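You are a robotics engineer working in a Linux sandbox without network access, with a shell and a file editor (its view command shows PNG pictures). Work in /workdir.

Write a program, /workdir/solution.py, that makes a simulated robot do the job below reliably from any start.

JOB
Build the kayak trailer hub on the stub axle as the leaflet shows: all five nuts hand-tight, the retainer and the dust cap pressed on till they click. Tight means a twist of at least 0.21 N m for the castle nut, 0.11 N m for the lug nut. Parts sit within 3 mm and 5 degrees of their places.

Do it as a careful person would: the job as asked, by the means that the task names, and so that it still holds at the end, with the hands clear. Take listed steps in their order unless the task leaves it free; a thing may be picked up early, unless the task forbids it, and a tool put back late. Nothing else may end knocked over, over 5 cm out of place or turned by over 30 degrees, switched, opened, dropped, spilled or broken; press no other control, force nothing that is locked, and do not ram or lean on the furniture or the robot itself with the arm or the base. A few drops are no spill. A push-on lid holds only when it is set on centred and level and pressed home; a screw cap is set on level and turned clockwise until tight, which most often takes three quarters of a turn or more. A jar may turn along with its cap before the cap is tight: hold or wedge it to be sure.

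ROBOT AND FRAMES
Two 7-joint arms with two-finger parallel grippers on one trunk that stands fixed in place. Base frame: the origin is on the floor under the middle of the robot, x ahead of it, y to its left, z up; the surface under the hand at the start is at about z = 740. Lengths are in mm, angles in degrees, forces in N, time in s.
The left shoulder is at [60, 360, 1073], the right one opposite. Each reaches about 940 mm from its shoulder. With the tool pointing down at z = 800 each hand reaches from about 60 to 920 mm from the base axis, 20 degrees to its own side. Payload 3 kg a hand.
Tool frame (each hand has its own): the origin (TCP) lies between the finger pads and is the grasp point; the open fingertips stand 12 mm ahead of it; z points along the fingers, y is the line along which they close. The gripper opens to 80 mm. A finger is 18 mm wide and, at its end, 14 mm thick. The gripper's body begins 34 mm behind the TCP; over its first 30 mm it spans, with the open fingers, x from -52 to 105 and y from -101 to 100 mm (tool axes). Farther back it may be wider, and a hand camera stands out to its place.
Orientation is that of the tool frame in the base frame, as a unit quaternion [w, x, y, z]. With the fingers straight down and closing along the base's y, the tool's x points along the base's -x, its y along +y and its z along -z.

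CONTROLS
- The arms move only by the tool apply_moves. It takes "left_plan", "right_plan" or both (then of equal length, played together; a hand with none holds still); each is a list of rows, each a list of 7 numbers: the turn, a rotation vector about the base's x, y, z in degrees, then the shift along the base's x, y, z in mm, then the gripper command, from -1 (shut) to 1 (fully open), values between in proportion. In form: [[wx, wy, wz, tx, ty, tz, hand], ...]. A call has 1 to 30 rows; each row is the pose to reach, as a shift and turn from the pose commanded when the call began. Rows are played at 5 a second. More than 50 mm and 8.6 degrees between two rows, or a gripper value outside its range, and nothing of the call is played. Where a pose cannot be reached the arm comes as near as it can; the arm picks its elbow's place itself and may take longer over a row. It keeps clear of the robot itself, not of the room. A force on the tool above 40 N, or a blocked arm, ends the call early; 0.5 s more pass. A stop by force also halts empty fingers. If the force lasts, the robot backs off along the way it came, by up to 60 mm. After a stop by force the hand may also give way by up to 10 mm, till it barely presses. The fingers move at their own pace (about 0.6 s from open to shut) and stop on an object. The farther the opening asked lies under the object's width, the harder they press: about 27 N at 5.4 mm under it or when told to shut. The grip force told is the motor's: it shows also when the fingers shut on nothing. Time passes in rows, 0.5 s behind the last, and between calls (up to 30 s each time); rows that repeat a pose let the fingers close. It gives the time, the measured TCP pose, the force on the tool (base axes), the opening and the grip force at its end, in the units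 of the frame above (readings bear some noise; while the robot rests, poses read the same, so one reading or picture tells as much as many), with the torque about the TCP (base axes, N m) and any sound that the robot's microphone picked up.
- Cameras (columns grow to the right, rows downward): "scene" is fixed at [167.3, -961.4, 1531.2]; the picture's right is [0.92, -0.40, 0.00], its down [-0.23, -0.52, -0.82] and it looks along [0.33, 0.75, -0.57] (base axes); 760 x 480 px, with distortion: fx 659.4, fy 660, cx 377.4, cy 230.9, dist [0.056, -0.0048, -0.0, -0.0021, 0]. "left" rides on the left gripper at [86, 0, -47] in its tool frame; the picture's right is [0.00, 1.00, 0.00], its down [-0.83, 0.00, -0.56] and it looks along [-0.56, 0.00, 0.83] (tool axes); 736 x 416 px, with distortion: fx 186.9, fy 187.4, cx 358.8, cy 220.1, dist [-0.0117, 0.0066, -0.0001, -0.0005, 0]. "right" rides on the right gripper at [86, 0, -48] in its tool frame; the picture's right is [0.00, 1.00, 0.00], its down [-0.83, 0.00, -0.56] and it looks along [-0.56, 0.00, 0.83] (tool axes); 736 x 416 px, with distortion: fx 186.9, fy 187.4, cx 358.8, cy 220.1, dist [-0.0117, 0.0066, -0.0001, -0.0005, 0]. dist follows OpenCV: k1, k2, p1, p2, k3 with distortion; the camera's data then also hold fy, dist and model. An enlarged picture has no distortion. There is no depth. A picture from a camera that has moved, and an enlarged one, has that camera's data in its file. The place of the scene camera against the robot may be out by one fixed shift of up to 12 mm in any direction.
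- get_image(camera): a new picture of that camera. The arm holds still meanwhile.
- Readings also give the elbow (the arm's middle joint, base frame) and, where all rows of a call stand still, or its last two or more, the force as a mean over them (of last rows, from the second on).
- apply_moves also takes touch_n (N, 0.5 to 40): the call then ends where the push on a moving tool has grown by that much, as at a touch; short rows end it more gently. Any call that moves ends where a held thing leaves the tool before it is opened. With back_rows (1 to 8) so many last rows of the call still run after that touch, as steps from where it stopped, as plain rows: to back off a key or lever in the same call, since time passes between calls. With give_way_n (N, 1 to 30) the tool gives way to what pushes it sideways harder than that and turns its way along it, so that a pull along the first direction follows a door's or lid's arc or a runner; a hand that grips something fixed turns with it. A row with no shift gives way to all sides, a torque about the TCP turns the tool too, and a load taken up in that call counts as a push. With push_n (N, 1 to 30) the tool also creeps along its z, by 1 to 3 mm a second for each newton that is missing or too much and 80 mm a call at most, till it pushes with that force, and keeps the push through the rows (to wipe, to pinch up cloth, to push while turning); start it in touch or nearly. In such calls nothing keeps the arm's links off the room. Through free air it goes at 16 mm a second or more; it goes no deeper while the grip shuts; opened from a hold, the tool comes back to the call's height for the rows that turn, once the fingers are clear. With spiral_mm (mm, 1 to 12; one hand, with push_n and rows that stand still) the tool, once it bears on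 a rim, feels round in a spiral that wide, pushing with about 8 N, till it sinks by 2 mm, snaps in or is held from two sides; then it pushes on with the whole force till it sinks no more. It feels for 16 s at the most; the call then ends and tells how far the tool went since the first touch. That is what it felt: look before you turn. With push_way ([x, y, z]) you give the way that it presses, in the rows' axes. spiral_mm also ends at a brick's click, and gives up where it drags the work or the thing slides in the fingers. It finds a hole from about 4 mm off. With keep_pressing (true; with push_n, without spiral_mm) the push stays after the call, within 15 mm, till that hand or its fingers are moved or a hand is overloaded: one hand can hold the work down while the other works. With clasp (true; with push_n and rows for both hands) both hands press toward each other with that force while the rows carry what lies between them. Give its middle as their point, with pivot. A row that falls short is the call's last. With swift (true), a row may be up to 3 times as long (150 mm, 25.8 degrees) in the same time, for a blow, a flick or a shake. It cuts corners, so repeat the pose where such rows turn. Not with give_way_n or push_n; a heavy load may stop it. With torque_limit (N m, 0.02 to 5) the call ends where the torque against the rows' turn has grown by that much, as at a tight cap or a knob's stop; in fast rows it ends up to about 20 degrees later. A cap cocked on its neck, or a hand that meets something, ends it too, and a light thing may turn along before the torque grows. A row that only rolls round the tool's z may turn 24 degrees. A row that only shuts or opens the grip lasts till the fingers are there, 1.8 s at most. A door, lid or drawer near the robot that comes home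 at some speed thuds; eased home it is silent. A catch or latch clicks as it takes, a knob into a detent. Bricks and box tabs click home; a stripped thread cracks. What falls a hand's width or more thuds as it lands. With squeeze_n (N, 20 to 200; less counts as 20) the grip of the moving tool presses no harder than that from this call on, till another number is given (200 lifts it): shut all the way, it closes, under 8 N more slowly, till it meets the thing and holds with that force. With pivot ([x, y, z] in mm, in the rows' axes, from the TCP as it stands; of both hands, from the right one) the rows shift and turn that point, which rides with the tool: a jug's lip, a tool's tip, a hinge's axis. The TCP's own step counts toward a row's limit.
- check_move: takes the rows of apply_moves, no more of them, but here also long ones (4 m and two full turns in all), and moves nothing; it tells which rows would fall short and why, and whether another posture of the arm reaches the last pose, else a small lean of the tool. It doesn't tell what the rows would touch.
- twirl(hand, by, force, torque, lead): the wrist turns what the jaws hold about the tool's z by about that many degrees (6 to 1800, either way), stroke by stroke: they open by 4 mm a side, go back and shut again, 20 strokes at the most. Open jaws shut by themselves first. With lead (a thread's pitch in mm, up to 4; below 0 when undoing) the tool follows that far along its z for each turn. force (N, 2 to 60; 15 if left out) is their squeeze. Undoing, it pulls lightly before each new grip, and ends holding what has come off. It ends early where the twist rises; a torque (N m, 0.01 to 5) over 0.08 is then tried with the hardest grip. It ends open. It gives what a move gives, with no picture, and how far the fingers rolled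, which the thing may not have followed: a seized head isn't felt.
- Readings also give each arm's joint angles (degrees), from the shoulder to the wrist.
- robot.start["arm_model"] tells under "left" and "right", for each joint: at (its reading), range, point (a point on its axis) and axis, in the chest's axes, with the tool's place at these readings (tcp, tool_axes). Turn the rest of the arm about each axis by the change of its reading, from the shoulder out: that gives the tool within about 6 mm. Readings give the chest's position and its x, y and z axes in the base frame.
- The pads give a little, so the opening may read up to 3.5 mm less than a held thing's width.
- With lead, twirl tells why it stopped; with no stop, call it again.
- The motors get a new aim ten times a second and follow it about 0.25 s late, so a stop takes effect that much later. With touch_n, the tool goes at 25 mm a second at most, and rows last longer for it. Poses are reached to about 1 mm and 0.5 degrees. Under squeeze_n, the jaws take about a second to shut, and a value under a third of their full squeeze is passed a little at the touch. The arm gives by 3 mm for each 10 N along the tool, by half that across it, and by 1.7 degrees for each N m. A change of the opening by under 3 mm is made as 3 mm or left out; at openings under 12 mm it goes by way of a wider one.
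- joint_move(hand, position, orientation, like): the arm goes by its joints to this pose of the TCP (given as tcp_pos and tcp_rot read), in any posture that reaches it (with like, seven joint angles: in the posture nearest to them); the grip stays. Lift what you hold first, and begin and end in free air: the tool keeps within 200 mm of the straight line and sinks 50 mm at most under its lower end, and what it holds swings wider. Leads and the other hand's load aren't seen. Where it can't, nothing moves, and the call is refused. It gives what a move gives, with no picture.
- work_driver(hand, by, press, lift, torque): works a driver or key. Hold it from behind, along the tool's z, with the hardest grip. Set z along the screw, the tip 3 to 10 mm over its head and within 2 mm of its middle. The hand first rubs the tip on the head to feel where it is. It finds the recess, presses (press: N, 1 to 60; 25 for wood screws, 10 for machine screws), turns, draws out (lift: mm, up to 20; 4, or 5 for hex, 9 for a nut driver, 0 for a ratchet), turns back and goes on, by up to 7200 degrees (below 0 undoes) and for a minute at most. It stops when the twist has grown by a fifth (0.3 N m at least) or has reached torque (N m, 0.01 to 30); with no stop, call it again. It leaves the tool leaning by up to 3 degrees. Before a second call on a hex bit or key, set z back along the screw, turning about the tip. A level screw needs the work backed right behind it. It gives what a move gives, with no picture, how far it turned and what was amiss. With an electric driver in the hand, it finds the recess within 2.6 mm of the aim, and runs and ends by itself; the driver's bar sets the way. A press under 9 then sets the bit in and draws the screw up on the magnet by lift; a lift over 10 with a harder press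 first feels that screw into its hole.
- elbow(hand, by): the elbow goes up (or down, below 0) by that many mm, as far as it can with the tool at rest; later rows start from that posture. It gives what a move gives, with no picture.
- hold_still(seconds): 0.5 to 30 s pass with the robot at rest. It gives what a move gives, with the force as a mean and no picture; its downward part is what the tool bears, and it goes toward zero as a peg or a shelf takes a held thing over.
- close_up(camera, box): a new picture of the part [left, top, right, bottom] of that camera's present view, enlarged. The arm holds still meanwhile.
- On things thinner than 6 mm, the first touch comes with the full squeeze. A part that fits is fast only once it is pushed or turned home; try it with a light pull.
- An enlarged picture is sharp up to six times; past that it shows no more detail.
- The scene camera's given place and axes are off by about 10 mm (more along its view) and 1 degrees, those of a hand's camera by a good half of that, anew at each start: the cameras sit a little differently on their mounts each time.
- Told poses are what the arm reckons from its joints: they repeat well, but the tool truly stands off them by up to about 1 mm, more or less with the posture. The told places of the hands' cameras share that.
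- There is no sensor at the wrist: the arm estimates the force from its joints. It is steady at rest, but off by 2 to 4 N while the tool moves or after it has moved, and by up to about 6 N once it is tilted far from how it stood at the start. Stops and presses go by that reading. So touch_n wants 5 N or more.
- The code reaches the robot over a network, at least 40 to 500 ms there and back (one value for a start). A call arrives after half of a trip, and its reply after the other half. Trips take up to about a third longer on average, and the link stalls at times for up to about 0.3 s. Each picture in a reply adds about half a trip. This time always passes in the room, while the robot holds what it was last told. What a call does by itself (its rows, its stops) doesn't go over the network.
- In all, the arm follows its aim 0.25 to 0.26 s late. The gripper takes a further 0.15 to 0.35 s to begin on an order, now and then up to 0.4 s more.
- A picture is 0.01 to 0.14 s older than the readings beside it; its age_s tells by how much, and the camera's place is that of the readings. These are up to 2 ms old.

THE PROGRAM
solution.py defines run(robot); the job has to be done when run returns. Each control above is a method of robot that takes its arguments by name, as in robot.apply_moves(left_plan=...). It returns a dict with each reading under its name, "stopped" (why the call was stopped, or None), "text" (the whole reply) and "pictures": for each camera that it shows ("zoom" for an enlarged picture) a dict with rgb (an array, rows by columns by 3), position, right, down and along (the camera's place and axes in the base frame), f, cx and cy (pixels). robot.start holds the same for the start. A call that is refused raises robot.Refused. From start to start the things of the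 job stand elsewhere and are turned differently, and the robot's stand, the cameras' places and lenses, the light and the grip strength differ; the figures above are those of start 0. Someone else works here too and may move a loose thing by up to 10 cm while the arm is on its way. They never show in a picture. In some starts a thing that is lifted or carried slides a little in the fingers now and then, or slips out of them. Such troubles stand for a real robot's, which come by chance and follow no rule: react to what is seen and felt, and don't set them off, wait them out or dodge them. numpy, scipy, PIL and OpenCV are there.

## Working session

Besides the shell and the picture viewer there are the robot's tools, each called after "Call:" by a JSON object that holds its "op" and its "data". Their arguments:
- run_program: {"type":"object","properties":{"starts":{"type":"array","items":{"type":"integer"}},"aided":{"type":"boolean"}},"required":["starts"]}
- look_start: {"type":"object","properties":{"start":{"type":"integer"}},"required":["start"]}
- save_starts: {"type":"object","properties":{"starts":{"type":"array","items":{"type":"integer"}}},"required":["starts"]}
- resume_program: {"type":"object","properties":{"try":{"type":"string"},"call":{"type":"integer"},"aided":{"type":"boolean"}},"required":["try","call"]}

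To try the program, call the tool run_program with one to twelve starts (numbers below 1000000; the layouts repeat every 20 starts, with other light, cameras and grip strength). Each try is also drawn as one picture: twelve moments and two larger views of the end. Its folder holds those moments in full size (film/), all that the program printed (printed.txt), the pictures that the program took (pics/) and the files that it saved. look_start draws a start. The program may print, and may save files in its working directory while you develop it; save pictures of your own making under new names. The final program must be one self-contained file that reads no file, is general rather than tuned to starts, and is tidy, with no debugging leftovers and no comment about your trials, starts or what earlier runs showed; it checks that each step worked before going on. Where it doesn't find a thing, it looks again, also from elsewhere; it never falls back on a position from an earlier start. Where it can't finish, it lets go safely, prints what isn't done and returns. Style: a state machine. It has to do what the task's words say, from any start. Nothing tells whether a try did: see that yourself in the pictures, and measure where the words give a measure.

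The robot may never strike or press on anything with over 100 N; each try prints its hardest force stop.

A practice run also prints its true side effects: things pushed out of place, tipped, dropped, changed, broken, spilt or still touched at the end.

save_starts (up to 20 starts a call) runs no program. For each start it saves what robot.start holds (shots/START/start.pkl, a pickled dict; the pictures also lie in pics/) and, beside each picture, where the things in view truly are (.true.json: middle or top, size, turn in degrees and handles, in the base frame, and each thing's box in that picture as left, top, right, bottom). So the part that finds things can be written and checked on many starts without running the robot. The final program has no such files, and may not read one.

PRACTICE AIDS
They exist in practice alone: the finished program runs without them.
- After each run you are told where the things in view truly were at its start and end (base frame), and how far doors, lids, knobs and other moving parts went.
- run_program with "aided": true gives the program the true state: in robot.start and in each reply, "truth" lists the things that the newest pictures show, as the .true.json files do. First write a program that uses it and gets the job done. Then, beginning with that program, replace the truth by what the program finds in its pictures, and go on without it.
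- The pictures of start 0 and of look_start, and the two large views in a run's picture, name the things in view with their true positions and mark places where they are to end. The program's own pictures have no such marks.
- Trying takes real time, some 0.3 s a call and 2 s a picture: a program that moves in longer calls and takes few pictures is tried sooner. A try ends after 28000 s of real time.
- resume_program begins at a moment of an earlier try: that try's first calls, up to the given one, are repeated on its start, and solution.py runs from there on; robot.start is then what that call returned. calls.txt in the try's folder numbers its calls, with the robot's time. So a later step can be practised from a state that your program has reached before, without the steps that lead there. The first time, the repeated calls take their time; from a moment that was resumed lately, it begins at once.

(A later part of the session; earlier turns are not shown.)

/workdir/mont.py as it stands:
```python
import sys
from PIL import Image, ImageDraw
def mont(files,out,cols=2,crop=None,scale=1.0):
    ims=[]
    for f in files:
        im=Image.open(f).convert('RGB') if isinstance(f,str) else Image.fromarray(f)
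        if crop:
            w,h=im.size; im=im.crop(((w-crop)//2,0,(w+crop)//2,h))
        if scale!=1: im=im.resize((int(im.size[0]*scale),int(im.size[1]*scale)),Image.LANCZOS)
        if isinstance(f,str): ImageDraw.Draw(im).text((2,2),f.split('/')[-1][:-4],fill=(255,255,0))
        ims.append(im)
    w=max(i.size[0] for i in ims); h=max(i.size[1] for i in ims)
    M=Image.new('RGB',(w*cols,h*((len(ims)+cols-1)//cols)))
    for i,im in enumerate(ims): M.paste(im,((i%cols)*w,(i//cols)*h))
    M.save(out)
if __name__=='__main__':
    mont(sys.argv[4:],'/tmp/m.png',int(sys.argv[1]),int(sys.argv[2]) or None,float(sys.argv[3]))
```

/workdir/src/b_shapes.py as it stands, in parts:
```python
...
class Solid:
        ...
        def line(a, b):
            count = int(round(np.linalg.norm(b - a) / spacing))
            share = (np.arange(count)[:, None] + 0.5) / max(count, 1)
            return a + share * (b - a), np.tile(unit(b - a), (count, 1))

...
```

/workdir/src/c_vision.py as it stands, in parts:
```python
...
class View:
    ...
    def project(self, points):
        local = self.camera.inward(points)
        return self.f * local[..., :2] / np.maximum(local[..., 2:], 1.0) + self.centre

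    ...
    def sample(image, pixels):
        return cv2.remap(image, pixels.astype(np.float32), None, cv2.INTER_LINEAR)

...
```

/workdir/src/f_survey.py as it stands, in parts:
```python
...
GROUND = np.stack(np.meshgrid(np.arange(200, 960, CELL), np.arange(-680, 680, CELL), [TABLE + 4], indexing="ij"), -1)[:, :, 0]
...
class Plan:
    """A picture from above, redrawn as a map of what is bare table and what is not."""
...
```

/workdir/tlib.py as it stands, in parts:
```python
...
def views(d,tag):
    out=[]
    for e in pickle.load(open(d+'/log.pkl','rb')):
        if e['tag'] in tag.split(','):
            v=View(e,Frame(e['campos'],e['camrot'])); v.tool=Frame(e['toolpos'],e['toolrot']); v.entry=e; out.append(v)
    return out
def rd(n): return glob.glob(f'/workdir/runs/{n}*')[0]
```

```bash
cd /workdir && cat src/c_vision.py src/d_arm.py
```

```text
# ---------------------------------------------------------------- fitting shapes to pictures

@dataclass
class Match:
    frame: Frame
    score: float


class View:
    """An undistorted picture together with the place of the camera that took it."""

    def __init__(self, picture, camera):
        self.camera = camera
        self.f = picture["f"]
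        self.centre = np.array([picture["cx"], picture["cy"]])
        self.rgb = np.asarray(picture["rgb"])
        self.size = np.array(self.rgb.shape[1::-1])
        self.image = cv2.GaussianBlur(np.sqrt((self.rgb + 4.0) / 259).astype(np.float32), (0, 0), 0.8)
        self.fields = {}

    def project(self, points):
        local = self.camera.inward(points)
        return self.f * local[..., :2] / np.maximum(local[..., 2:], 1.0) + self.centre

    def pixel_size(self, point):
        return max(self.camera.inward(point)[2], 20.0) / self.f

    def shows(self, pixels, margin=3):
        return np.all((pixels > margin) & (pixels < self.size - 1 - margin), axis=-1)

    def normals(self, points, directions):
        along = unit(self.project(points + 0.05 * directions) - self.project(points))
        return along[..., ::-1] * [1, -1]

    @staticmethod
    def sample(image, pixels):
        return cv2.remap(image, pixels.astype(np.float32), None, cv2.INTER_LINEAR)

    def edge_field(self, blur):
        """Per pixel, the doubled angle of the edge normal as a vector that is 1 long at clear edges."""
        if blur not in self.fields:
            image = cv2.GaussianBlur(self.image, (0, 0), blur) if blur else self.image
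            gx, gy = cv2.Sobel(image, -1, 1, 0) / 8, cv2.Sobel(image, -1, 0, 1) / 8
            xx, yy, xy = (gx * gx).sum(2), (gy * gy).sum(2), (gx * gy).sum(2)
            faint = max(3.0 * np.median(xx + yy), (0.02 / (1 + blur)) ** 2) * 2
            self.fields[blur] = np.dstack([xx - yy, 2 * xy]) / (xx + yy + faint)[..., None]
        return self.fields[blur]

    def agreement(self, points, directions, shifts, blur):
        """How well the picture's edges follow the model's, for each shift of the model."""
        nx, ny = self.normals(points, directions).T
        seen = self.sample(self.edge_field(blur), self.project(points + shifts[:, None]))
        return (seen[..., 0] * (nx * nx - ny * ny) + seen[..., 1] * 2 * nx * ny).mean(1)

    def nearest_edges(self, pixels, normals, reach):
        """Offset along each normal to the strongest edge near by, and the trust in it."""
        offsets = np.arange(-reach - 1, reach + 1.01, 0.5)
        across = pixels[:, None] + normals[:, None] * offsets[:, None]
        along = normals[:, None, ::-1] * [1, -1]
        profile = sum(self.sample(self.image, across + k * along) for k in (-1.5, 0, 1.5)) / 3
        slope = np.linalg.norm(profile[:, 2:] - profile[:, :-2], axis=2)
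        before, here, after = slope[:, :-2], slope[:, 1:-1], slope[:, 2:]
        offsets = offsets[2:-2]
        merit = np.sqrt(here) * (here >= before) * (here >= after) * np.exp(-0.5 * (offsets / reach) ** 2)
        best = np.arange(len(pixels)), merit.argmax(1)
        a, b, c = before[best], here[best], after[best]
        offset = offsets[best[1]] + 0.25 * np.clip((a - c) / np.minimum(a - 2 * b + c, -1e-9), -1, 1)
        return offset, (merit[best] > 0) * self.shows(pixels) * b ** 2 / (b ** 2 + 0.015 ** 2)


def align(views, outlines, start, slack, reaches):
    """Move a frame till its edges lie on those in the pictures. `slack` says how far it may be off:
    in mm along, and in degrees about, the base axes."""
    frame, drift = start, np.zeros(6)
    stiffness = 1 / (np.maximum(slack, 1e-3) * np.repeat([1, np.pi / 180], 3)) ** 2
    for reach in reaches:
        rows, gaps, trusts = [], [], []
        for view, (local, directions) in zip(views, outlines):
            points = frame.outward(local)
            pixels, normals = view.project(points), view.normals(points, directions @ frame.rot.T)
            offset, trust = view.nearest_edges(pixels, normals, reach)
            push = np.stack([((view.project(points + 0.01 * e) - pixels) * normals).sum(1) / 0.01
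                             for e in np.eye(3)], 1)
            rows.append(np.hstack([push, np.cross(points - frame.pos, push)]))
            gaps.append(offset)
            trusts.append(trust)
        rows, gaps, trusts = map(np.concatenate, (rows, gaps, trusts))
        step = np.zeros(6)
        for _ in range(4):
            misfit = (gaps - rows @ step) / (0.3 * reach)
            weighted = rows.T * 0.2 * trusts / (1 + misfit ** 2) ** 2
            step = np.linalg.solve(weighted @ rows + np.diag(stiffness), weighted @ gaps - stiffness * drift)
        drift += step
        frame = Frame(frame.pos + step[:3], Rotation.from_rotvec(step[3:]).as_matrix() @ frame.rot)
    return Match(frame, float(np.mean(trusts * (np.abs(gaps - rows @ step) < 1.0))) if len(gaps) else 0.0)


def lattice(spans, step):
    axes = [np.arange(-round(span / step), round(span / step) + 1) * step for span in spans]
    return np.stack(np.meshgrid(*axes, indexing="ij"), -1).reshape(-1, 3)


def fit(view, shape, guesses, spans, slack, screens=(), tries=3):
    """The best placement of a shape within `spans` (mm along the base axes) of one of the guesses."""
    pixel = view.pixel_size(guesses[0].pos)
    step = max(1.5 * pixel, min(1.0, max(spans) / 6))
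    blur = int(round(0.5 * step / pixel))
    shifts = lattice(spans, step)
    eye = view.camera.pos
    starts = []
    for guess in guesses:
        points, directions = shape.edges(guess, eye, max(2.0, shape.radius / 12), screens)
        if len(points) > 8:
            merit = view.agreement(guess.outward(points), directions @ guess.rot.T, shifts, blur)
            for _ in range(tries):
                best = merit.argmax()
                starts.append((merit[best], Frame(guess.pos + shifts[best], guess.rot)))
                merit[np.linalg.norm(shifts - shifts[best], axis=1) < 1.9 * step] = -1
    spacing = max(1.0, 2 * pixel, shape.radius / 30)
    wide = max(2.0, 1.2 * step / pixel)
    matches = [Match(guesses[0], 0.0)]
    for _, start in sorted(starts, key=lambda s: -s[0])[:tries]:
        rough = align([view], [shape.edges(start, eye, spacing, screens)], start, slack, (wide, wide, 2.5))
        outline = shape.edges(rough.frame, eye, spacing, screens)
        matches.append(align([view], [outline], rough.frame, slack, (2.5, 2, 2)))
    return max(matches, key=lambda match: match.score)


# ---------------------------------------------------------------- one arm with its camera

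class FingerEdges:
    """Straight edges of the fully open fingers in the tool frame: the hand camera's own yardstick."""
    radius = 40.0
    LINES = np.array([
        [(8.44, 14.42, 10.22), (8.59, 14.49, -5.62)], [(8.56, 9.48, 9.56), (8.68, 9.43, -5.40)],
        [(8.44, 14.42, 10.22), (8.44, 0.5, 10.22)], [(8.45, 15.87, -5.60), (10.07, 25.43, -22.43)],
        [(10.07, 25.43, -22.43), (10.18, 25.37, -29.09)], [(8.79, 8.05, -5.93), (-8.78, 7.98, -5.72)],
        [(-8.78, 7.98, -5.72), (-8.58, 0.27, -5.35)], [(-8.78, 7.98, -5.72), (-10.84, 16.39, -20.13)],
        [(10.48, 13.16, -22.59), (-11.53, 12.07, -23.15)], [(-11.53, 12.07, -23.15), (-10.15, 11.38, -29.77)]])

    def __init__(self, gap):
        lines = self.LINES + [0, gap / 2, 0]
        self.lines = np.concatenate([lines, lines * [1, -1, 1]])

    def edges(self, *_):
        share = np.linspace(0.1, 0.9, 14)[:, None, None]
        starts, runs = self.lines[:, 0], self.lines[:, 1] - self.lines[:, 0]
        return (starts + share * runs).reshape(-1, 3), np.tile(unit(runs), (len(share), 1))


class Arm:
    def __init__(self, robot, side):
        self.robot, self.side = robot, side
        self.sign = 1 if side == "left" else -1
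        self.shoulder = np.array([60.0, self.sign * 360.0, 1073.0])
        self.reply = robot.hold_still(seconds=0.5)
        self.pose = pose_at(self.reading("tcp_pos"))
        self.pose[3] = self.azimuth(self.pose) + self.sign * self.reading("joint angles")[6]
        self.pose = self.measured()
        self.strained = False
        self.gap = FULL_GAP if self.reading("grip_force") < 3 else 0.0
        self.lens = robot.get_image(camera=side)["pictures"][side]
        self.told_mount = Frame(np.array([86.0, 0.0, -47.0]), turn("YZ", [-34.15, 90]))
        self.mount = self.told_mount

    def reading(self, name):
        return np.array(self.reply[f"{self.side}_{name}"], float)

    def azimuth(self, point):
        return bearing_of(np.subtract(point[:2], self.shoulder[:2]))

    def tool(self):
        w, x, y, z = self.reading("tcp_rot")
        return Frame(self.reading("tcp_pos"), Rotation.from_quat([x, y, z, w]).as_matrix())

    def measured(self):
        return pose_of(self.tool(), self.pose[3])

    def rows(self, poses, gaps):
        start = frame_of(self.pose)
        return [[*map(float, Rotation.from_matrix(frame_of(pose).rot @ start.rot.T).as_rotvec(degrees=True)),
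                 *map(float, pose[:3] - start.pos), float(2 * gap / FULL_GAP - 1)]
                for pose, gap in zip(poses, gaps)]

    def play(self, poses, gaps=None, **options):
        """One call of apply_moves. Returns why it stopped, or None."""
        gaps = [self.gap] * len(poses) if gaps is None else gaps
        self.reply = self.robot.apply_moves(**{f"{self.side}_plan": self.rows(poses, gaps)}, **options)
        self.pose, self.gap = poses[-1].copy(), gaps[-1]
        if self.reply["stopped"] or "push_n" in options or "give_way_n" in options:
            self.pose, self.strained = self.measured(), True
        return self.reply["stopped"]

    def move(self, *goals, speed=220.0, rest=0, **options):
        """Go through the poses along straight lines, easing in and out. Returns why it stopped, or None."""
        path, here = [], self.pose
        for goal in goals:
            span = max(np.linalg.norm((goal - here)[:3]) * 5 / speed, np.linalg.norm((goal - here)[3:]) / 7.5)
            count = int(np.ceil(span + 0.01))
            pace = np.array([0.5, *[1.0] * (count - 1), 0.5] if span > 1 else [1.0])
            path += [here + share * (goal - here) for share in np.cumsum(pace) / pace.sum()]
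            here = goal
        path += [here] * rest
        for first in range(0, len(path), 22):
            stopped = self.play(path[first:first + 22], **options)
            if stopped:
                return stopped
            if np.linalg.norm(self.reading("tcp_pos") - self.pose[:3]) > (15 if self.strained else 6):
                self.pose, self.strained = self.measured(), True
                return "fell short"
        return None

    def lift(self, by, **options):
        """Go straight up out of any contact, after which the commanded pose is the measured one again."""
        self.go(raised(self.pose, by), rest=3, **options)
        if self.strained:
            self.pose, self.strained = self.measured(), False

    def go(self, *goals, **options):
        """A move through free air, which must not meet anything."""
        stopped = self.move(*goals, **options)
        if stopped:
            raise Setback(f"the {self.side} arm did not get there: {stopped}")

    def set_gap(self, gap, **options):
        self.play([self.pose] * 2, [gap] * 2, **options)
        return float(self.reading("finger_gap"))

    def settle(self):
        self.reply = self.robot.hold_still(seconds=0.5)

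    def look(self, point, half_height):
        """An enlarged picture that spans `half_height` mm up and down from a point."""
        tool = self.tool()
        local = (tool @ self.mount).inward(np.asarray(point, float))
        size = np.array(self.lens["rgb"].shape[1::-1], float)
        scale = self.lens["f"] / max(local[2], 20.0)
        half = size / size[1] * np.clip(scale * half_height, size[1] / 12, size[1] / 2.2)
        middle = np.clip(scale * local[:2] + [self.lens["cx"], self.lens["cy"]], half, size - 1 - half)
        box = [float(v) for v in (*(middle - half), *(middle + half))]
        picture = self.robot.close_up(camera=self.side, box=box)["pictures"]["zoom"]
        axes = Rotation.from_matrix(np.array([picture[k] for k in ("right", "down", "along")]).T).as_matrix()
        tool.rot = axes @ self.told_mount.rot.T
        view = View(picture, tool @ self.mount)
        view.tool = tool
        return view

    def calibrate(self):
        """Find how the camera really sits on the hand, from pictures of the open fingers."""
        self.mount = self.told_mount
        fingers = FingerEdges(float(self.reading("finger_gap")))
        views = [self.look(self.tool().outward(np.array([0.0, y, -11.0])), half)
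                 for y, half in ((0, 47), (-50, 27), (50, 27))]
        for view in views:
            view.camera = self.told_mount
        slack = [6, 6, 6, 1.2, 1.2, 1.2]
        rough = fit(views[0], fingers, [Frame(np.zeros(3))], (15, 15, 15), slack, tries=6)
        fine = align(views[1:], [fingers.edges()] * 2, rough.frame, slack, (4, 3, 2, 2))
        self.mount = fine.frame.inverse() @ self.told_mount
        return fine.score
```

```bash
cd /workdir && cat src/e_room.py src/f_survey.py devtools.py expl.py tlib.py
```

```text
# ---------------------------------------------------------------- room for the hand

def box_skin(xs, ys, zs, step=10.0):
    """Points over the surface of a box."""
    axes = [np.linspace(a, b, int(np.ceil(abs(b - a) / step)) + 1) for a, b in (xs, ys, zs)]
    grid = np.stack(np.meshgrid(*axes, indexing="ij"), -1)
    outside = np.ones(grid.shape[:3], bool)
    outside[1:-1, 1:-1, 1:-1] = False
    return grid[outside]


HAND = np.concatenate([box_skin((-18, 18), (-96, 96), (-34, -55), 13), box_skin((-25, 25), (-103, 103), (-60, -100), 17),
                       box_skin((-53, 108), (-23, 23), (-40, -95), 15), box_skin((-48, 48), (-48, 48), (-110, -250), 35)])


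def finger_skin(gap):
    finger = np.concatenate([box_skin((-9, 9), (0, 14.5), (12, -6), 9), box_skin((-10, 10), (9, 26), (-20, -33), 13)])
    return np.concatenate([(finger + [0, gap / 2, 0]) * [1, side, 1] for side in (1, -1)])


def clearance(pose, gap, posts):
    """How far the fingers, and the rest of the hand, stay from upright posts (x, y, radius, top)."""
    posts = posts[np.hypot(*(posts[:, :2] - pose[:2]).T) < 260 + posts[:, 2]]
    fingers = finger_skin(gap)
    points = frame_of(pose).outward(np.concatenate([fingers, HAND]))
    beside = np.hypot(points[:, :1] - posts[:, 0], points[:, 1:2] - posts[:, 1]) - posts[:, 2]
    free = np.maximum(beside, points[:, 2:] - posts[:, 3]).min(1, initial=99.0)
    body = np.minimum(free, points[:, 2] - TABLE)[len(fingers):]
    return free[:len(fingers)].min(), body.min()


# ---------------------------------------------------------------- finding things on the table

CELL = 2.0
GROUND = np.stack(np.meshgrid(np.arange(200, 960, CELL), np.arange(-680, 680, CELL), [TABLE + 4], indexing="ij"), -1)[:, :, 0]


def disc(radius):
    return cv2.getStructuringElement(cv2.MORPH_ELLIPSE, (2 * round(radius / CELL) + 1,) * 2)


def cells_of(points):
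    """Row and column of the map cells under points."""
    cells = np.round((np.asarray(points)[..., :2] - GROUND[0, 0, :2]) / CELL).astype(int)
    return tuple(np.moveaxis(np.clip(cells, 0, np.array(GROUND.shape[:2]) - 1), -1, 0))


@dataclass
class Blob:
    place: np.ndarray
    radius: float
    redness: float
    blueness: float


class Plan:
    """A picture from above, redrawn as a map of what is bare table and what is not."""

    def __init__(self, view):
        self.eye = view.camera.pos
        pixels = view.project(GROUND)
        fingertips = view.project(view.tool.outward(np.array([9.0, 0.0, FINGERTIP + 4])))
        self.seen = view.shows(pixels) & (pixels[..., 1] < fingertips[1])
        rgb = cv2.medianBlur(view.sample(cv2.GaussianBlur(view.rgb, (0, 0), 1), pixels), 3)
        red, green, blue = np.moveaxis(np.log(rgb + np.float32(12)), -1, 0)
        light, warmth, green_cast = (red + green + blue) / 3, red - blue, green - (red + blue) / 2
        wood = self.seen & (warmth > np.percentile(warmth[self.seen], 75) - 0.14)
        warmth_off, green_off = warmth - np.median(warmth[wood]), green_cast - np.median(green_cast[wood])
        odd = np.hypot(warmth_off / np.median(warmth[wood]), green_off / 0.3)
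        plain = (self.seen & (odd < 0.45)).astype(np.float32)
        usual = ((cv2.GaussianBlur(light * plain, (0, 0), 10) + 0.01 * np.median(light[wood]))
                 / (cv2.GaussianBlur(plain, (0, 0), 10) + 0.01))
        clutter = (self.seen & ((odd > 0.5) | (np.abs(light - usual) > 0.3))).astype(np.uint8)
        clutter = ndimage.binary_fill_holes(cv2.morphologyEx(clutter, cv2.MORPH_CLOSE, disc(4)))
        self.clutter = cv2.morphologyEx(clutter.astype(np.uint8), cv2.MORPH_OPEN, disc(4))
        self.bare = self.seen & (self.clutter == 0)
        self.redness, self.blueness = warmth_off / 2 - green_off, -warmth_off

    def slide(self, points, height):
        """Move points along the lines of sight till they are at a height."""
        return self.eye + (points - self.eye) * (self.eye[2] - height) / (self.eye[2] - points[..., 2:])

    def silhouette(self, shape, frame):
        mask = np.zeros(GROUND.shape[:2], np.uint8)
        for solid in shape.solids:
            rows, columns = cells_of(self.slide(frame.outward(solid.skin()), GROUND[0, 0, 2]))
            cv2.fillConvexPoly(mask, cv2.convexHull(np.stack([columns, rows], -1).astype(np.int32)), 1)
        return mask

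    def explain(self, shape, frame):
        self.clutter[cv2.dilate(self.silhouette(shape, frame), disc(6)) > 0] = 0

    def blobs(self):
        """Whole, free-standing patches of clutter, the widest first; explained ones drop out."""
        depth = cv2.distanceTransform(self.clutter, cv2.DIST_L2, 5) * CELL
        around = ring(0, 1, np.linspace(0, 2 * np.pi, 36, endpoint=False))
        while depth.max() > 6:
            cell = np.unravel_index(depth.argmax(), depth.shape)
            place, radius = GROUND[cell], float(depth[cell])
            distance = np.linalg.norm(GROUND - place, axis=-1)
            whole = self.seen[cells_of(place + (radius + 10) * around)].all()
            alone = self.bare[cells_of(place + (1.4 * radius + 14) * around)].mean() > 0.5
            if self.clutter[cell] and whole and alone and radius < 95:
                patch = distance < radius
                yield Blob(place, radius, np.percentile(self.redness[patch], 80), np.percentile(self.blueness[patch], 70))
            depth[distance < 1.4 * radius + 9] = 0


import pickle, time
LOG=[]
_look=Arm.look
def look(self,point,half,tag=''):
    v=_look(self,point,half)
    v.entry=dict(tag=tag,side=self.side,rgb=v.rgb,f=v.f,cx=v.centre[0],cy=v.centre[1],campos=v.camera.pos,camrot=v.camera.rot,toolpos=v.tool.pos,toolrot=v.tool.rot,gap=float(self.reading('finger_gap')),t=self.reply['time_s'])
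    LOG.append(v.entry); return v
Arm.look=look
def save(): pickle.dump(LOG,open('log.pkl','wb'))
def show(a,tag=''):
    r=a.reply; h=a.side
    extra=[l for l in r['text'].split('\n') if not l.startswith(('left_','right_','chest','time_s','left joints','right joints','truth'))]
    extra=[l[:230] for l in extra]
    print(tag,'t',r['time_s'],'p',r[h+'_tcp_pos'],'yaw %.1f'%a.measured()[3],'F',r[h+'_wrist_force'],'T',r[h+'_wrist_torque'],'gap',r[h+'_finger_gap'],r[h+'_grip_force'],extra)
def truth(robot,*names,cam='scene'):
    for t in robot.get_image(camera=cam).get('truth',[]):
        if any(n in t['name'] for n in names) and (t['name']!='lug nut' or t['tilt']!=90): print('   TRUE',t['name'],t['centre'],'yaw',t['yaw'],'tilt',t['tilt'],t['foot_top_z'])
def fmt(m): return f"{m.frame.pos.round(2)} tilt {m.frame.tilt:.1f} yaw {m.frame.yaw:.1f} score {m.score:.2f}"

FLAT=[5,5,.3,.1,.1,10]
def park(a): a.go(at_height(a.pose,max(a.pose[2],1000)),pose_at([400,a.sign*560,1100]))
def setup(robot):
    L,R=Arm(robot,'left'),Arm(robot,'right')
    L.mount=Frame(L.mount.pos+[1.96,2.23,3.02],L.mount.rot@Rotation.from_rotvec([.02,-.08,-.33],degrees=True).as_matrix())
    R.mount=Frame(R.mount.pos+[-.5,-.28,-.16],R.mount.rot@Rotation.from_rotvec([-.12,-.02,-.18],degrees=True).as_matrix())
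    return L,R
AX=np.array([649.9,-0.5])
def pick(a,shape,G,zg,width,yaw=0,lean=0,high=960):
    c=G[0].outward(np.array([0,0,shape.height/2]))
    a.go(at_height(a.pose,high),pose_at([c[0],c[1],high],yaw,lean)); a.set_gap(min(80,width+18))
    a.go(pose_at([c[0],c[1],zg+55],yaw,lean),rest=3)
    m=fit(a.look(c,shape.radius*1.5+5,'close'),shape,G,(6,6,0),FLAT); print('close',fmt(m))
    c=m.frame.outward(np.array([0,0,shape.height/2]))
    if shape.period==60: yaw=yaw+wrap(m.frame.yaw+90-yaw,60)
    a.go(pose_at([c[0],c[1],zg+12],yaw,lean),speed=120); print(a.move(pose_at([c[0],c[1],zg],yaw,lean),touch_n=8,rest=2)); show(a,'down')
    t=a.tool(); a.set_gap(0); show(a,'shut')
    held=t.inverse()@m.frame
    a.go(raised(a.pose,40),speed=80,rest=3); show(a,'lifted')
    return inhand(a,shape,held)
def inhand(a,shape,held):
    t=a.tool(); g=t@held
    v=a.look(g.outward(np.array([0,0,shape.height*(.5 if shape is not HUB else .85)])),shape.radius*1.3+4,'inhand')
    m=fit(v,shape,[v.tool@held],(2,2,2),[2,2,2,3,3,3],[(Fingers(float(a.reading('finger_gap'))),v.tool)])
    h=v.tool.inverse()@m.frame
    print('inhand',h.pos.round(2),'axis',np.degrees(h.axis[:2]).round(1),'score %.2f'%m.score,'expected',held.pos.round(2))
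    return h
def seat_pose(a,held,xy,z,yaw,lean=0):
    t=frame_of(pose_at([0,0,0],yaw,lean)); return pose_at(np.array([*xy,z])-t.rot@held.pos,yaw,lean)
def side_look(a,z,half=45,tag='side',lean=-25,yaw=0):
    P=np.array([*AX,z]); t=frame_of(pose_at([0,0,0],yaw,lean))@a.mount
    a.go(at_height(a.pose,max(a.pose[2],950))); a.go(pose_at(P-t.axis*230-t.pos,yaw,lean),rest=3); v=a.look(P,half,tag); a.go(raised(a.pose,60)); return v
TIP=Shape([Solid([(120,10),(135.5,10),(138,8)],soft=(120,))])
def flipped(xy,h): return Frame(np.array([*xy,740.+h]),turn('x',180))
def tip(a,yaw=0,z=915):
    a.go(at_height(a.pose,960),pose_at([*AX,960],yaw),pose_at([*AX,z],yaw),rest=3)
    v=a.look([*AX,865],45,'axle'); m=fit(v,HUB,[upright(AX,772,0)],(2,2,1),[2,2,1,1,1,3],[(AXLE,upright(AX,740))]); print('hub',fmt(m))
    m=fit(a.look([*AX,872],18,'tip'),TIP,[upright(AX,740)],(2,2,0),[2,2,.2,.01,.01,.01]); print('tip',fmt(m)); return m.frame.pos[:2]
import pickle, numpy as np, cv2, glob, json
src=''.join(open(f).read() for f in sorted(glob.glob('/workdir/src/[a-y]_*.py')))
exec(compile(src,'core','exec'))
from mont import mont
def overlay(v,shape,frame,screens=(),im=None,text=''):
    im=(255*(v.rgb/255.)**.7).astype(np.uint8).copy() if im is None else im
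    P,D=shape.edges(frame,v.camera.pos,1.5,screens)
    for u in v.project(frame.outward(P)): cv2.circle(im,(int(round(u[0])),int(round(u[1]))),1,(0,255,0),-1) if v.pixel_size(frame.pos)<.4 else cv2.circle(im,(int(round(u[0])),int(round(u[1]))),0,(0,255,0),-1)
    if text: cv2.putText(im,text,(150,14),0,.5,(255,255,0))
    return im
def views(d,tag):
    out=[]
    for e in pickle.load(open(d+'/log.pkl','rb')):
        if e['tag'] in tag.split(','):
            v=View(e,Frame(e['campos'],e['camrot'])); v.tool=Frame(e['toolpos'],e['toolrot']); v.entry=e; out.append(v)
    return out
def rd(n): return glob.glob(f'/workdir/runs/{n}*')[0]
```

```bash
cd /workdir && cat exp.py; cat /tmp/t4.py; cat /tmp/t5.py; cat shw.py mont.py; ls runs; cat shots/0/pics/*scene*.true.json | head -60
```

```text
def run(robot):
    try: body(robot)
    finally: save()
def body(robot):
    arms=[Arm(robot,'left'),Arm(robot,'right')]
    for a in arms: a.go(pose_at([400,a.sign*380,1080]))
    T={}
    for a in arms:
        for k,(x,y,lean) in enumerate(((420,380,20),(535,380,15),(650,380,10),(650,110,10),(535,110,15),(420,110,20))):
            t=frame_of(pose_at([0,0,0],0,lean))@a.told_mount
            a.go(pose_at(np.array([x,a.sign*y,1080])-t.pos,0,lean),rest=3,speed=240)
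            if k==1:
                s=a.calibrate(); break
        for k,(x,y,lean) in enumerate(((535,380,15),(650,380,10),(650,110,10),(535,110,15),(420,110,20),(420,380,20))):
            t=frame_of(pose_at([0,0,0],0,lean))@a.told_mount
            a.go(pose_at(np.array([x,a.sign*y,1080])-t.pos,0,lean),rest=3,speed=240)
            v=a.look((a.tool()@a.mount).outward(np.array([0,-76,300.])),135*300/187,'survey')
            p=Plan(v)
            for b in p.blobs():
                z=a.look(b.place,max(42,1.6*b.radius),'blob'); z.entry['blob']=(b.place,b.radius,b.redness,b.blueness)
            if k in (1,2,3,4,5):
              for t in robot.get_image(camera=a.side)['truth']: T[t['name']+str(t['centre'])]=t
        print(a.reading('joint angles'))
        a.go(pose_at([400,a.sign*380,1080]))
    pickle.dump(list(T.values()),open('truth.pkl','wb'))
import sys; sys.path.insert(0,'/workdir')
from tlib import *
import time
def resting(shape,place,tilt,yaw,floor=TABLE):
    rot=turn('ZY',[yaw,tilt]); f=Frame(np.array([place[0],place[1],0.])-rot[:,2]*shape.height/2,rot)
    return Frame(f.pos+(floor-shape.lowest(f))*UP,rot)
H=dict(seal=(SEAL,0,0,4),bup=(BEARING,0,0,7),bdown=(BEARING,180,0,10),wstand=(WASHER,0,17.5,12),wtable=(WASHER,0,0,3),castle=(CASTLE,0,0,8),ret=(RETAINER,0,0,6),lug=(LUG,90,0,9),lugup=(LUG,0,0,15),cap=(CAP,0,0,17),hub=(HUB,0,0,70),axle=(AXLE,0,0,6))
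out=[]
for n in sys.argv[1:]:
    d=rd('023_start'+n); T=pickle.load(open(d+'/truth.pkl','rb')); t0=time.time()
    for v in views(d,'survey,blob'):
        if v.entry['tag']=='survey': p=Plan(v); continue
        place,r,red,blue=v.entry['blob']; res={}
        for k,(sh,tilt,floor,crest) in H.items():
            if (r>42)!=(k in('hub','axle')): continue
            c=p.slide(place,TABLE+crest)
            yaws=np.arange(0,360 if tilt==90 else sh.period or 1,15)
            s=18 if r>42 else 12
            m=fit(v,sh,[resting(sh,c,tilt,y,TABLE+floor) for y in yaws],(s,s,0),[5,5,1,.1,.1,10],tries=4)
            sil=p.silhouette(sh,m.frame)>0
            near=np.linalg.norm(GROUND-place,axis=-1)<1.5*r+10
            cl=(p.clutter>0)&(near|sil)
            res[k]=(m.score,(cl&sil).sum()/max(1,sil.sum()),(cl&sil).sum()/max(1,cl.sum()),m.frame)
        c=p.slide(place,TABLE+(9 if r<60 else 70))
        t=min((t for t in T if t['name']!='washer stand'),key=lambda t:apart(t['centre'],c)); 
        out.append((n,t if apart(t['centre'],c)<22 else None,place,r,red,blue,res,np.degrees(np.arctan(apart(place,p.eye)/340))))
    print(n,time.time()-t0,flush=True)
pickle.dump([(a,b,c,d,e,f,{k:(*x[:3],x[3].pos,x[3].rot) for k,x in g.items()},h) for a,b,c,d,e,f,g,h in out],open('/tmp/cls_%s.pkl'%sys.argv[1],'wb'))
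import pickle,glob,numpy as np,collections
R=sum((pickle.load(open(f,'rb')) for f in glob.glob('/tmp/cls_*.pkl')),[])
def label(t):
    if t is None: return None
    n=t['name']
    return 'bup' if 'bear' in n and t['tilt']<90 else 'bdown' if 'bear' in n else {'grease seal':'seal','alloy wheel hub':'hub','spindle washer':'wstand','castle nut':'castle','blue nut retainer':'ret','lug nut':'lug','dust cap':'cap'}.get(n)
G=collections.defaultdict(list)
for n,t,place,r,red,blue,res,ob in R:
    l=label(t) or ('axle' if 'axle' in res and res['axle'][0]>.35 else None)
    if l in res:
        o=max((k for k in res if k!=l),key=lambda k:res[k][0]); G[l].append((r,red,blue,*res[l][:3],res[o][0],res[l][0]-res[o][0]))
        if res[l][0]-res[o][0]<.1: print('close',n,l,'r %.0f ob %.0f'%(r,ob),np.round(res[l][:3],2),o,np.round(res[o][:3],2))
    else:
        o=max(res,key=lambda k:res[k][0]); G['none'].append((r,red,blue,*res[o][:3],0,0))
        if res[o][0]>.3: print('none',n,l,place.round(),'r %.0f'%r,o,np.round(res[o][:3],2))
np.set_printoptions(linewidth=200,suppress=True)
print('r red blue score in cover other margin')
for l,x in G.items(): x=np.array(x); print(l,len(x),x.min(0).round(2),x.max(0).round(2))
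import sys,glob,pickle
from mont import mont
d=sorted(glob.glob('/workdir/runs/*'))[-1] if sys.argv[1]=='last' else glob.glob(f'/workdir/runs/{sys.argv[1]}*')[0]
L=pickle.load(open(d+'/log.pkl','rb')); sel=sys.argv[2].split(',')
ims=[e['rgb'][::-1,::-1][:,130:-130] for i,e in enumerate(L) if e['tag'] in sel or str(i) in sel]
print(len(ims)); mont(ims,'/tmp/m.png',int(sys.argv[3]) if len(sys.argv)>3 else 3,None,float(sys.argv[4]) if len(sys.argv)>4 else 1)
import sys
from PIL import Image, ImageDraw
def mont(files,out,cols=2,crop=None,scale=1.0):
    ims=[]
    for f in files:
        im=Image.open(f).convert('RGB') if isinstance(f,str) else Image.fromarray(f)
        if crop:
            w,h=im.size; im=im.crop(((w-crop)//2,0,(w+crop)//2,h))
        if scale!=1: im=im.resize((int(im.size[0]*scale),int(im.size[1]*scale)),Image.LANCZOS)
        if isinstance(f,str): ImageDraw.Draw(im).text((2,2),f.split('/')[-1][:-4],fill=(255,255,0))
        ims.append(im)
    w=max(i.size[0] for i in ims); h=max(i.size[1] for i in ims)
    M=Image.new('RGB',(w*cols,h*((len(ims)+cols-1)//cols)))
    for i,im in enumerate(ims): M.paste(im,((i%cols)*w,(i//cols)*h))
    M.save(out)
if __name__=='__main__':
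    mont(sys.argv[4:],'/tmp/m.png',int(sys.argv[1]),int(sys.argv[2]) or None,float(sys.argv[3]))
002_start0
003_start0
004_start0
005_start0
006_start0
007_start0
008_start0
009_start0
010_start0
011_start0
012_start0
013_start0
014_start0
015_start0
016_start0
017_start0
018_start0
019_start0
020_start0
021_start0
022_start1
022_start18
022_start2
022_start3
022_start4
022_start8
023_start12
023_start15
023_start19
023_start5
023_start8
023_start9
{"time_s": 0.0, "things": [{"name": "grease seal", "centre": [546.0, 26.0, 744.0], "size": [49.0, 49.0, 8.0], "yaw": 7.0, "tilt": 0, "foot_top_z": [740.0, 748.0], "box": [329, 247, 354, 264]}, {"name": "taper bearing", "centre": [715.0, 290.0, 748.0], "size": [46.0, 46.0, 15.0], "yaw": 172.0, "tilt": 0, "foot_top_z": [740.0, 755.0], "box": [357, 172, 375, 186]}, {"name": "taper bearing", "centre": [516.0, -139.0, 747.0], "size": [46.0, 46.0, 15.0], "yaw": -81.0, "tilt": 180, "foot_top_z": [740.0, 755.0], "box": [347, 296, 372, 318]}, {"name": "alloy wheel hub", "centre": [727.0, 133.0, 786.0], "size": [129.0, 129.0, 93.0], "yaw": -176.0, "tilt": 0, "foot_top_z": [740.0, 833.0], "box": [371, 163, 430, 219]}, {"name": "spindle washer", "centre": [788.0, -14.0, 760.0], "size": [40.0, 40.0, 4.0], "yaw": -75.0, "tilt": 0, "foot_top_z": [758.0, 762.0], "box": [447, 227, 466, 239]}, {"name": "castle nut", "centre": [607.0, -116.0, 749.0], "size": [30.0, 35.0, 18.0], "yaw": 156.0, "tilt": 0, "foot_top_z": [740.0, 758.0], "box": [391, 278, 407, 297]}, {"name": "blue nut retainer", "centre": [568.0, -327.0, 746.0], "size": [41.0, 41.0, 12.0], "yaw": -53.0, "tilt": 0, "foot_top_z": [740.0, 752.0], "box": [422, 359, 447, 382]}, {"name": "lug nut", "centre": [545.0, 162.0, 749.0], "size": [19.0, 22.0, 30.0], "yaw": -27.0, "tilt": 90, "foot_top_z":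 [740.0, 759.0], "box": [310, 214, 325, 224]}, {"name": "lug nut", "centre": [650.0, 409.0, 749.0], "size": [19.0, 22.0, 30.0], "yaw": -144.0, "tilt": 90, "foot_top_z": [740.0, 759.0], "box": [318, 154, 331, 166]}, {"name": "lug nut", "centre": [566.0, -250.0, 749.0], "size": [19.0, 22.0, 30.0], "yaw": 76.0, "tilt": 90, "foot_top_z": [740.0, 759.0], "box": [404, 329, 420, 349]}, {"name": "lug nut", "centre": [645.0, -245.0, 749.0], "size": [19.0, 22.0, 30.0], "yaw": -25.0, "tilt": 90, "foot_top_z": [740.0, 759.0], "box": [442, 318, 460, 330]}, {"name": "dust cap", "centre": [461.0, 14.0, 756.0], "size": [54.0, 54.0, 33.0], "yaw": 127.0, "tilt": 0, "foot_top_z": [740.0, 773.0], "box": [289, 252, 317, 278]}]}
```

View /workdir/start0/pics/000_scene.png

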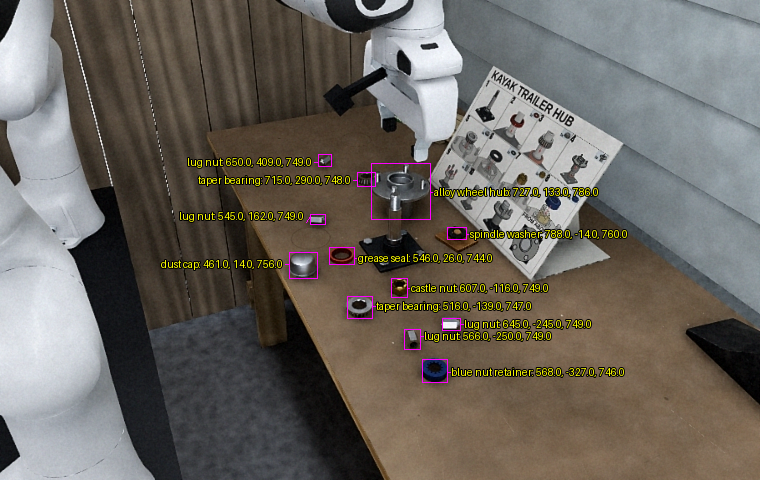

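```bash
cd /workdir && cat > /tmp/t6.py <<'E'
import sys; sys.path.insert(0,'/workdir')
from tlib import *
ims=[]
for n in ['023_start5','023_start8','023_start9','023_start12','023_start15','023_start19','022_start1','022_start2','022_start3','022_start4']:
    d=rd(n); bare=np.zeros(GROUND.shape[:2]); seen=bare.copy(); col=np.zeros(GROUND.shape); best=np.full(bare.shape,1e9)
    for v in views(d,'survey'):
        p=Plan(v); bare+=p.bare; seen+=p.seen
        dist=np.hypot(*(GROUND[...,:2]-p.eye[:2]).transpose(2,0,1)); m=p.seen&(dist<best); best[m]=dist[m]
        col[m]=v.sample(v.rgb,v.project(GROUND))[m]
    im=(255*(col/255)**.6).astype(np.uint8)
    edge=cv2.morphologyEx((bare>0).astype(np.uint8),cv2.MORPH_GRADIENT,np.ones((2,2),np.uint8))>0
    im[edge]=(0,255,0)
    im=np.ascontiguousarray(im[::-1,::-1]); cv2.putText(im,n,(5,15),0,.5,(255,255,0))
    for y in (-500,0,500): cv2.line(im,(int((680-y)/2),370),(int((680-y)/2),380),(255,0,0))
    ims.append(im)
mont(ims,'/tmp/m.png',2)
E
python3 /tmp/t6.py
```

```text
(no output)
```

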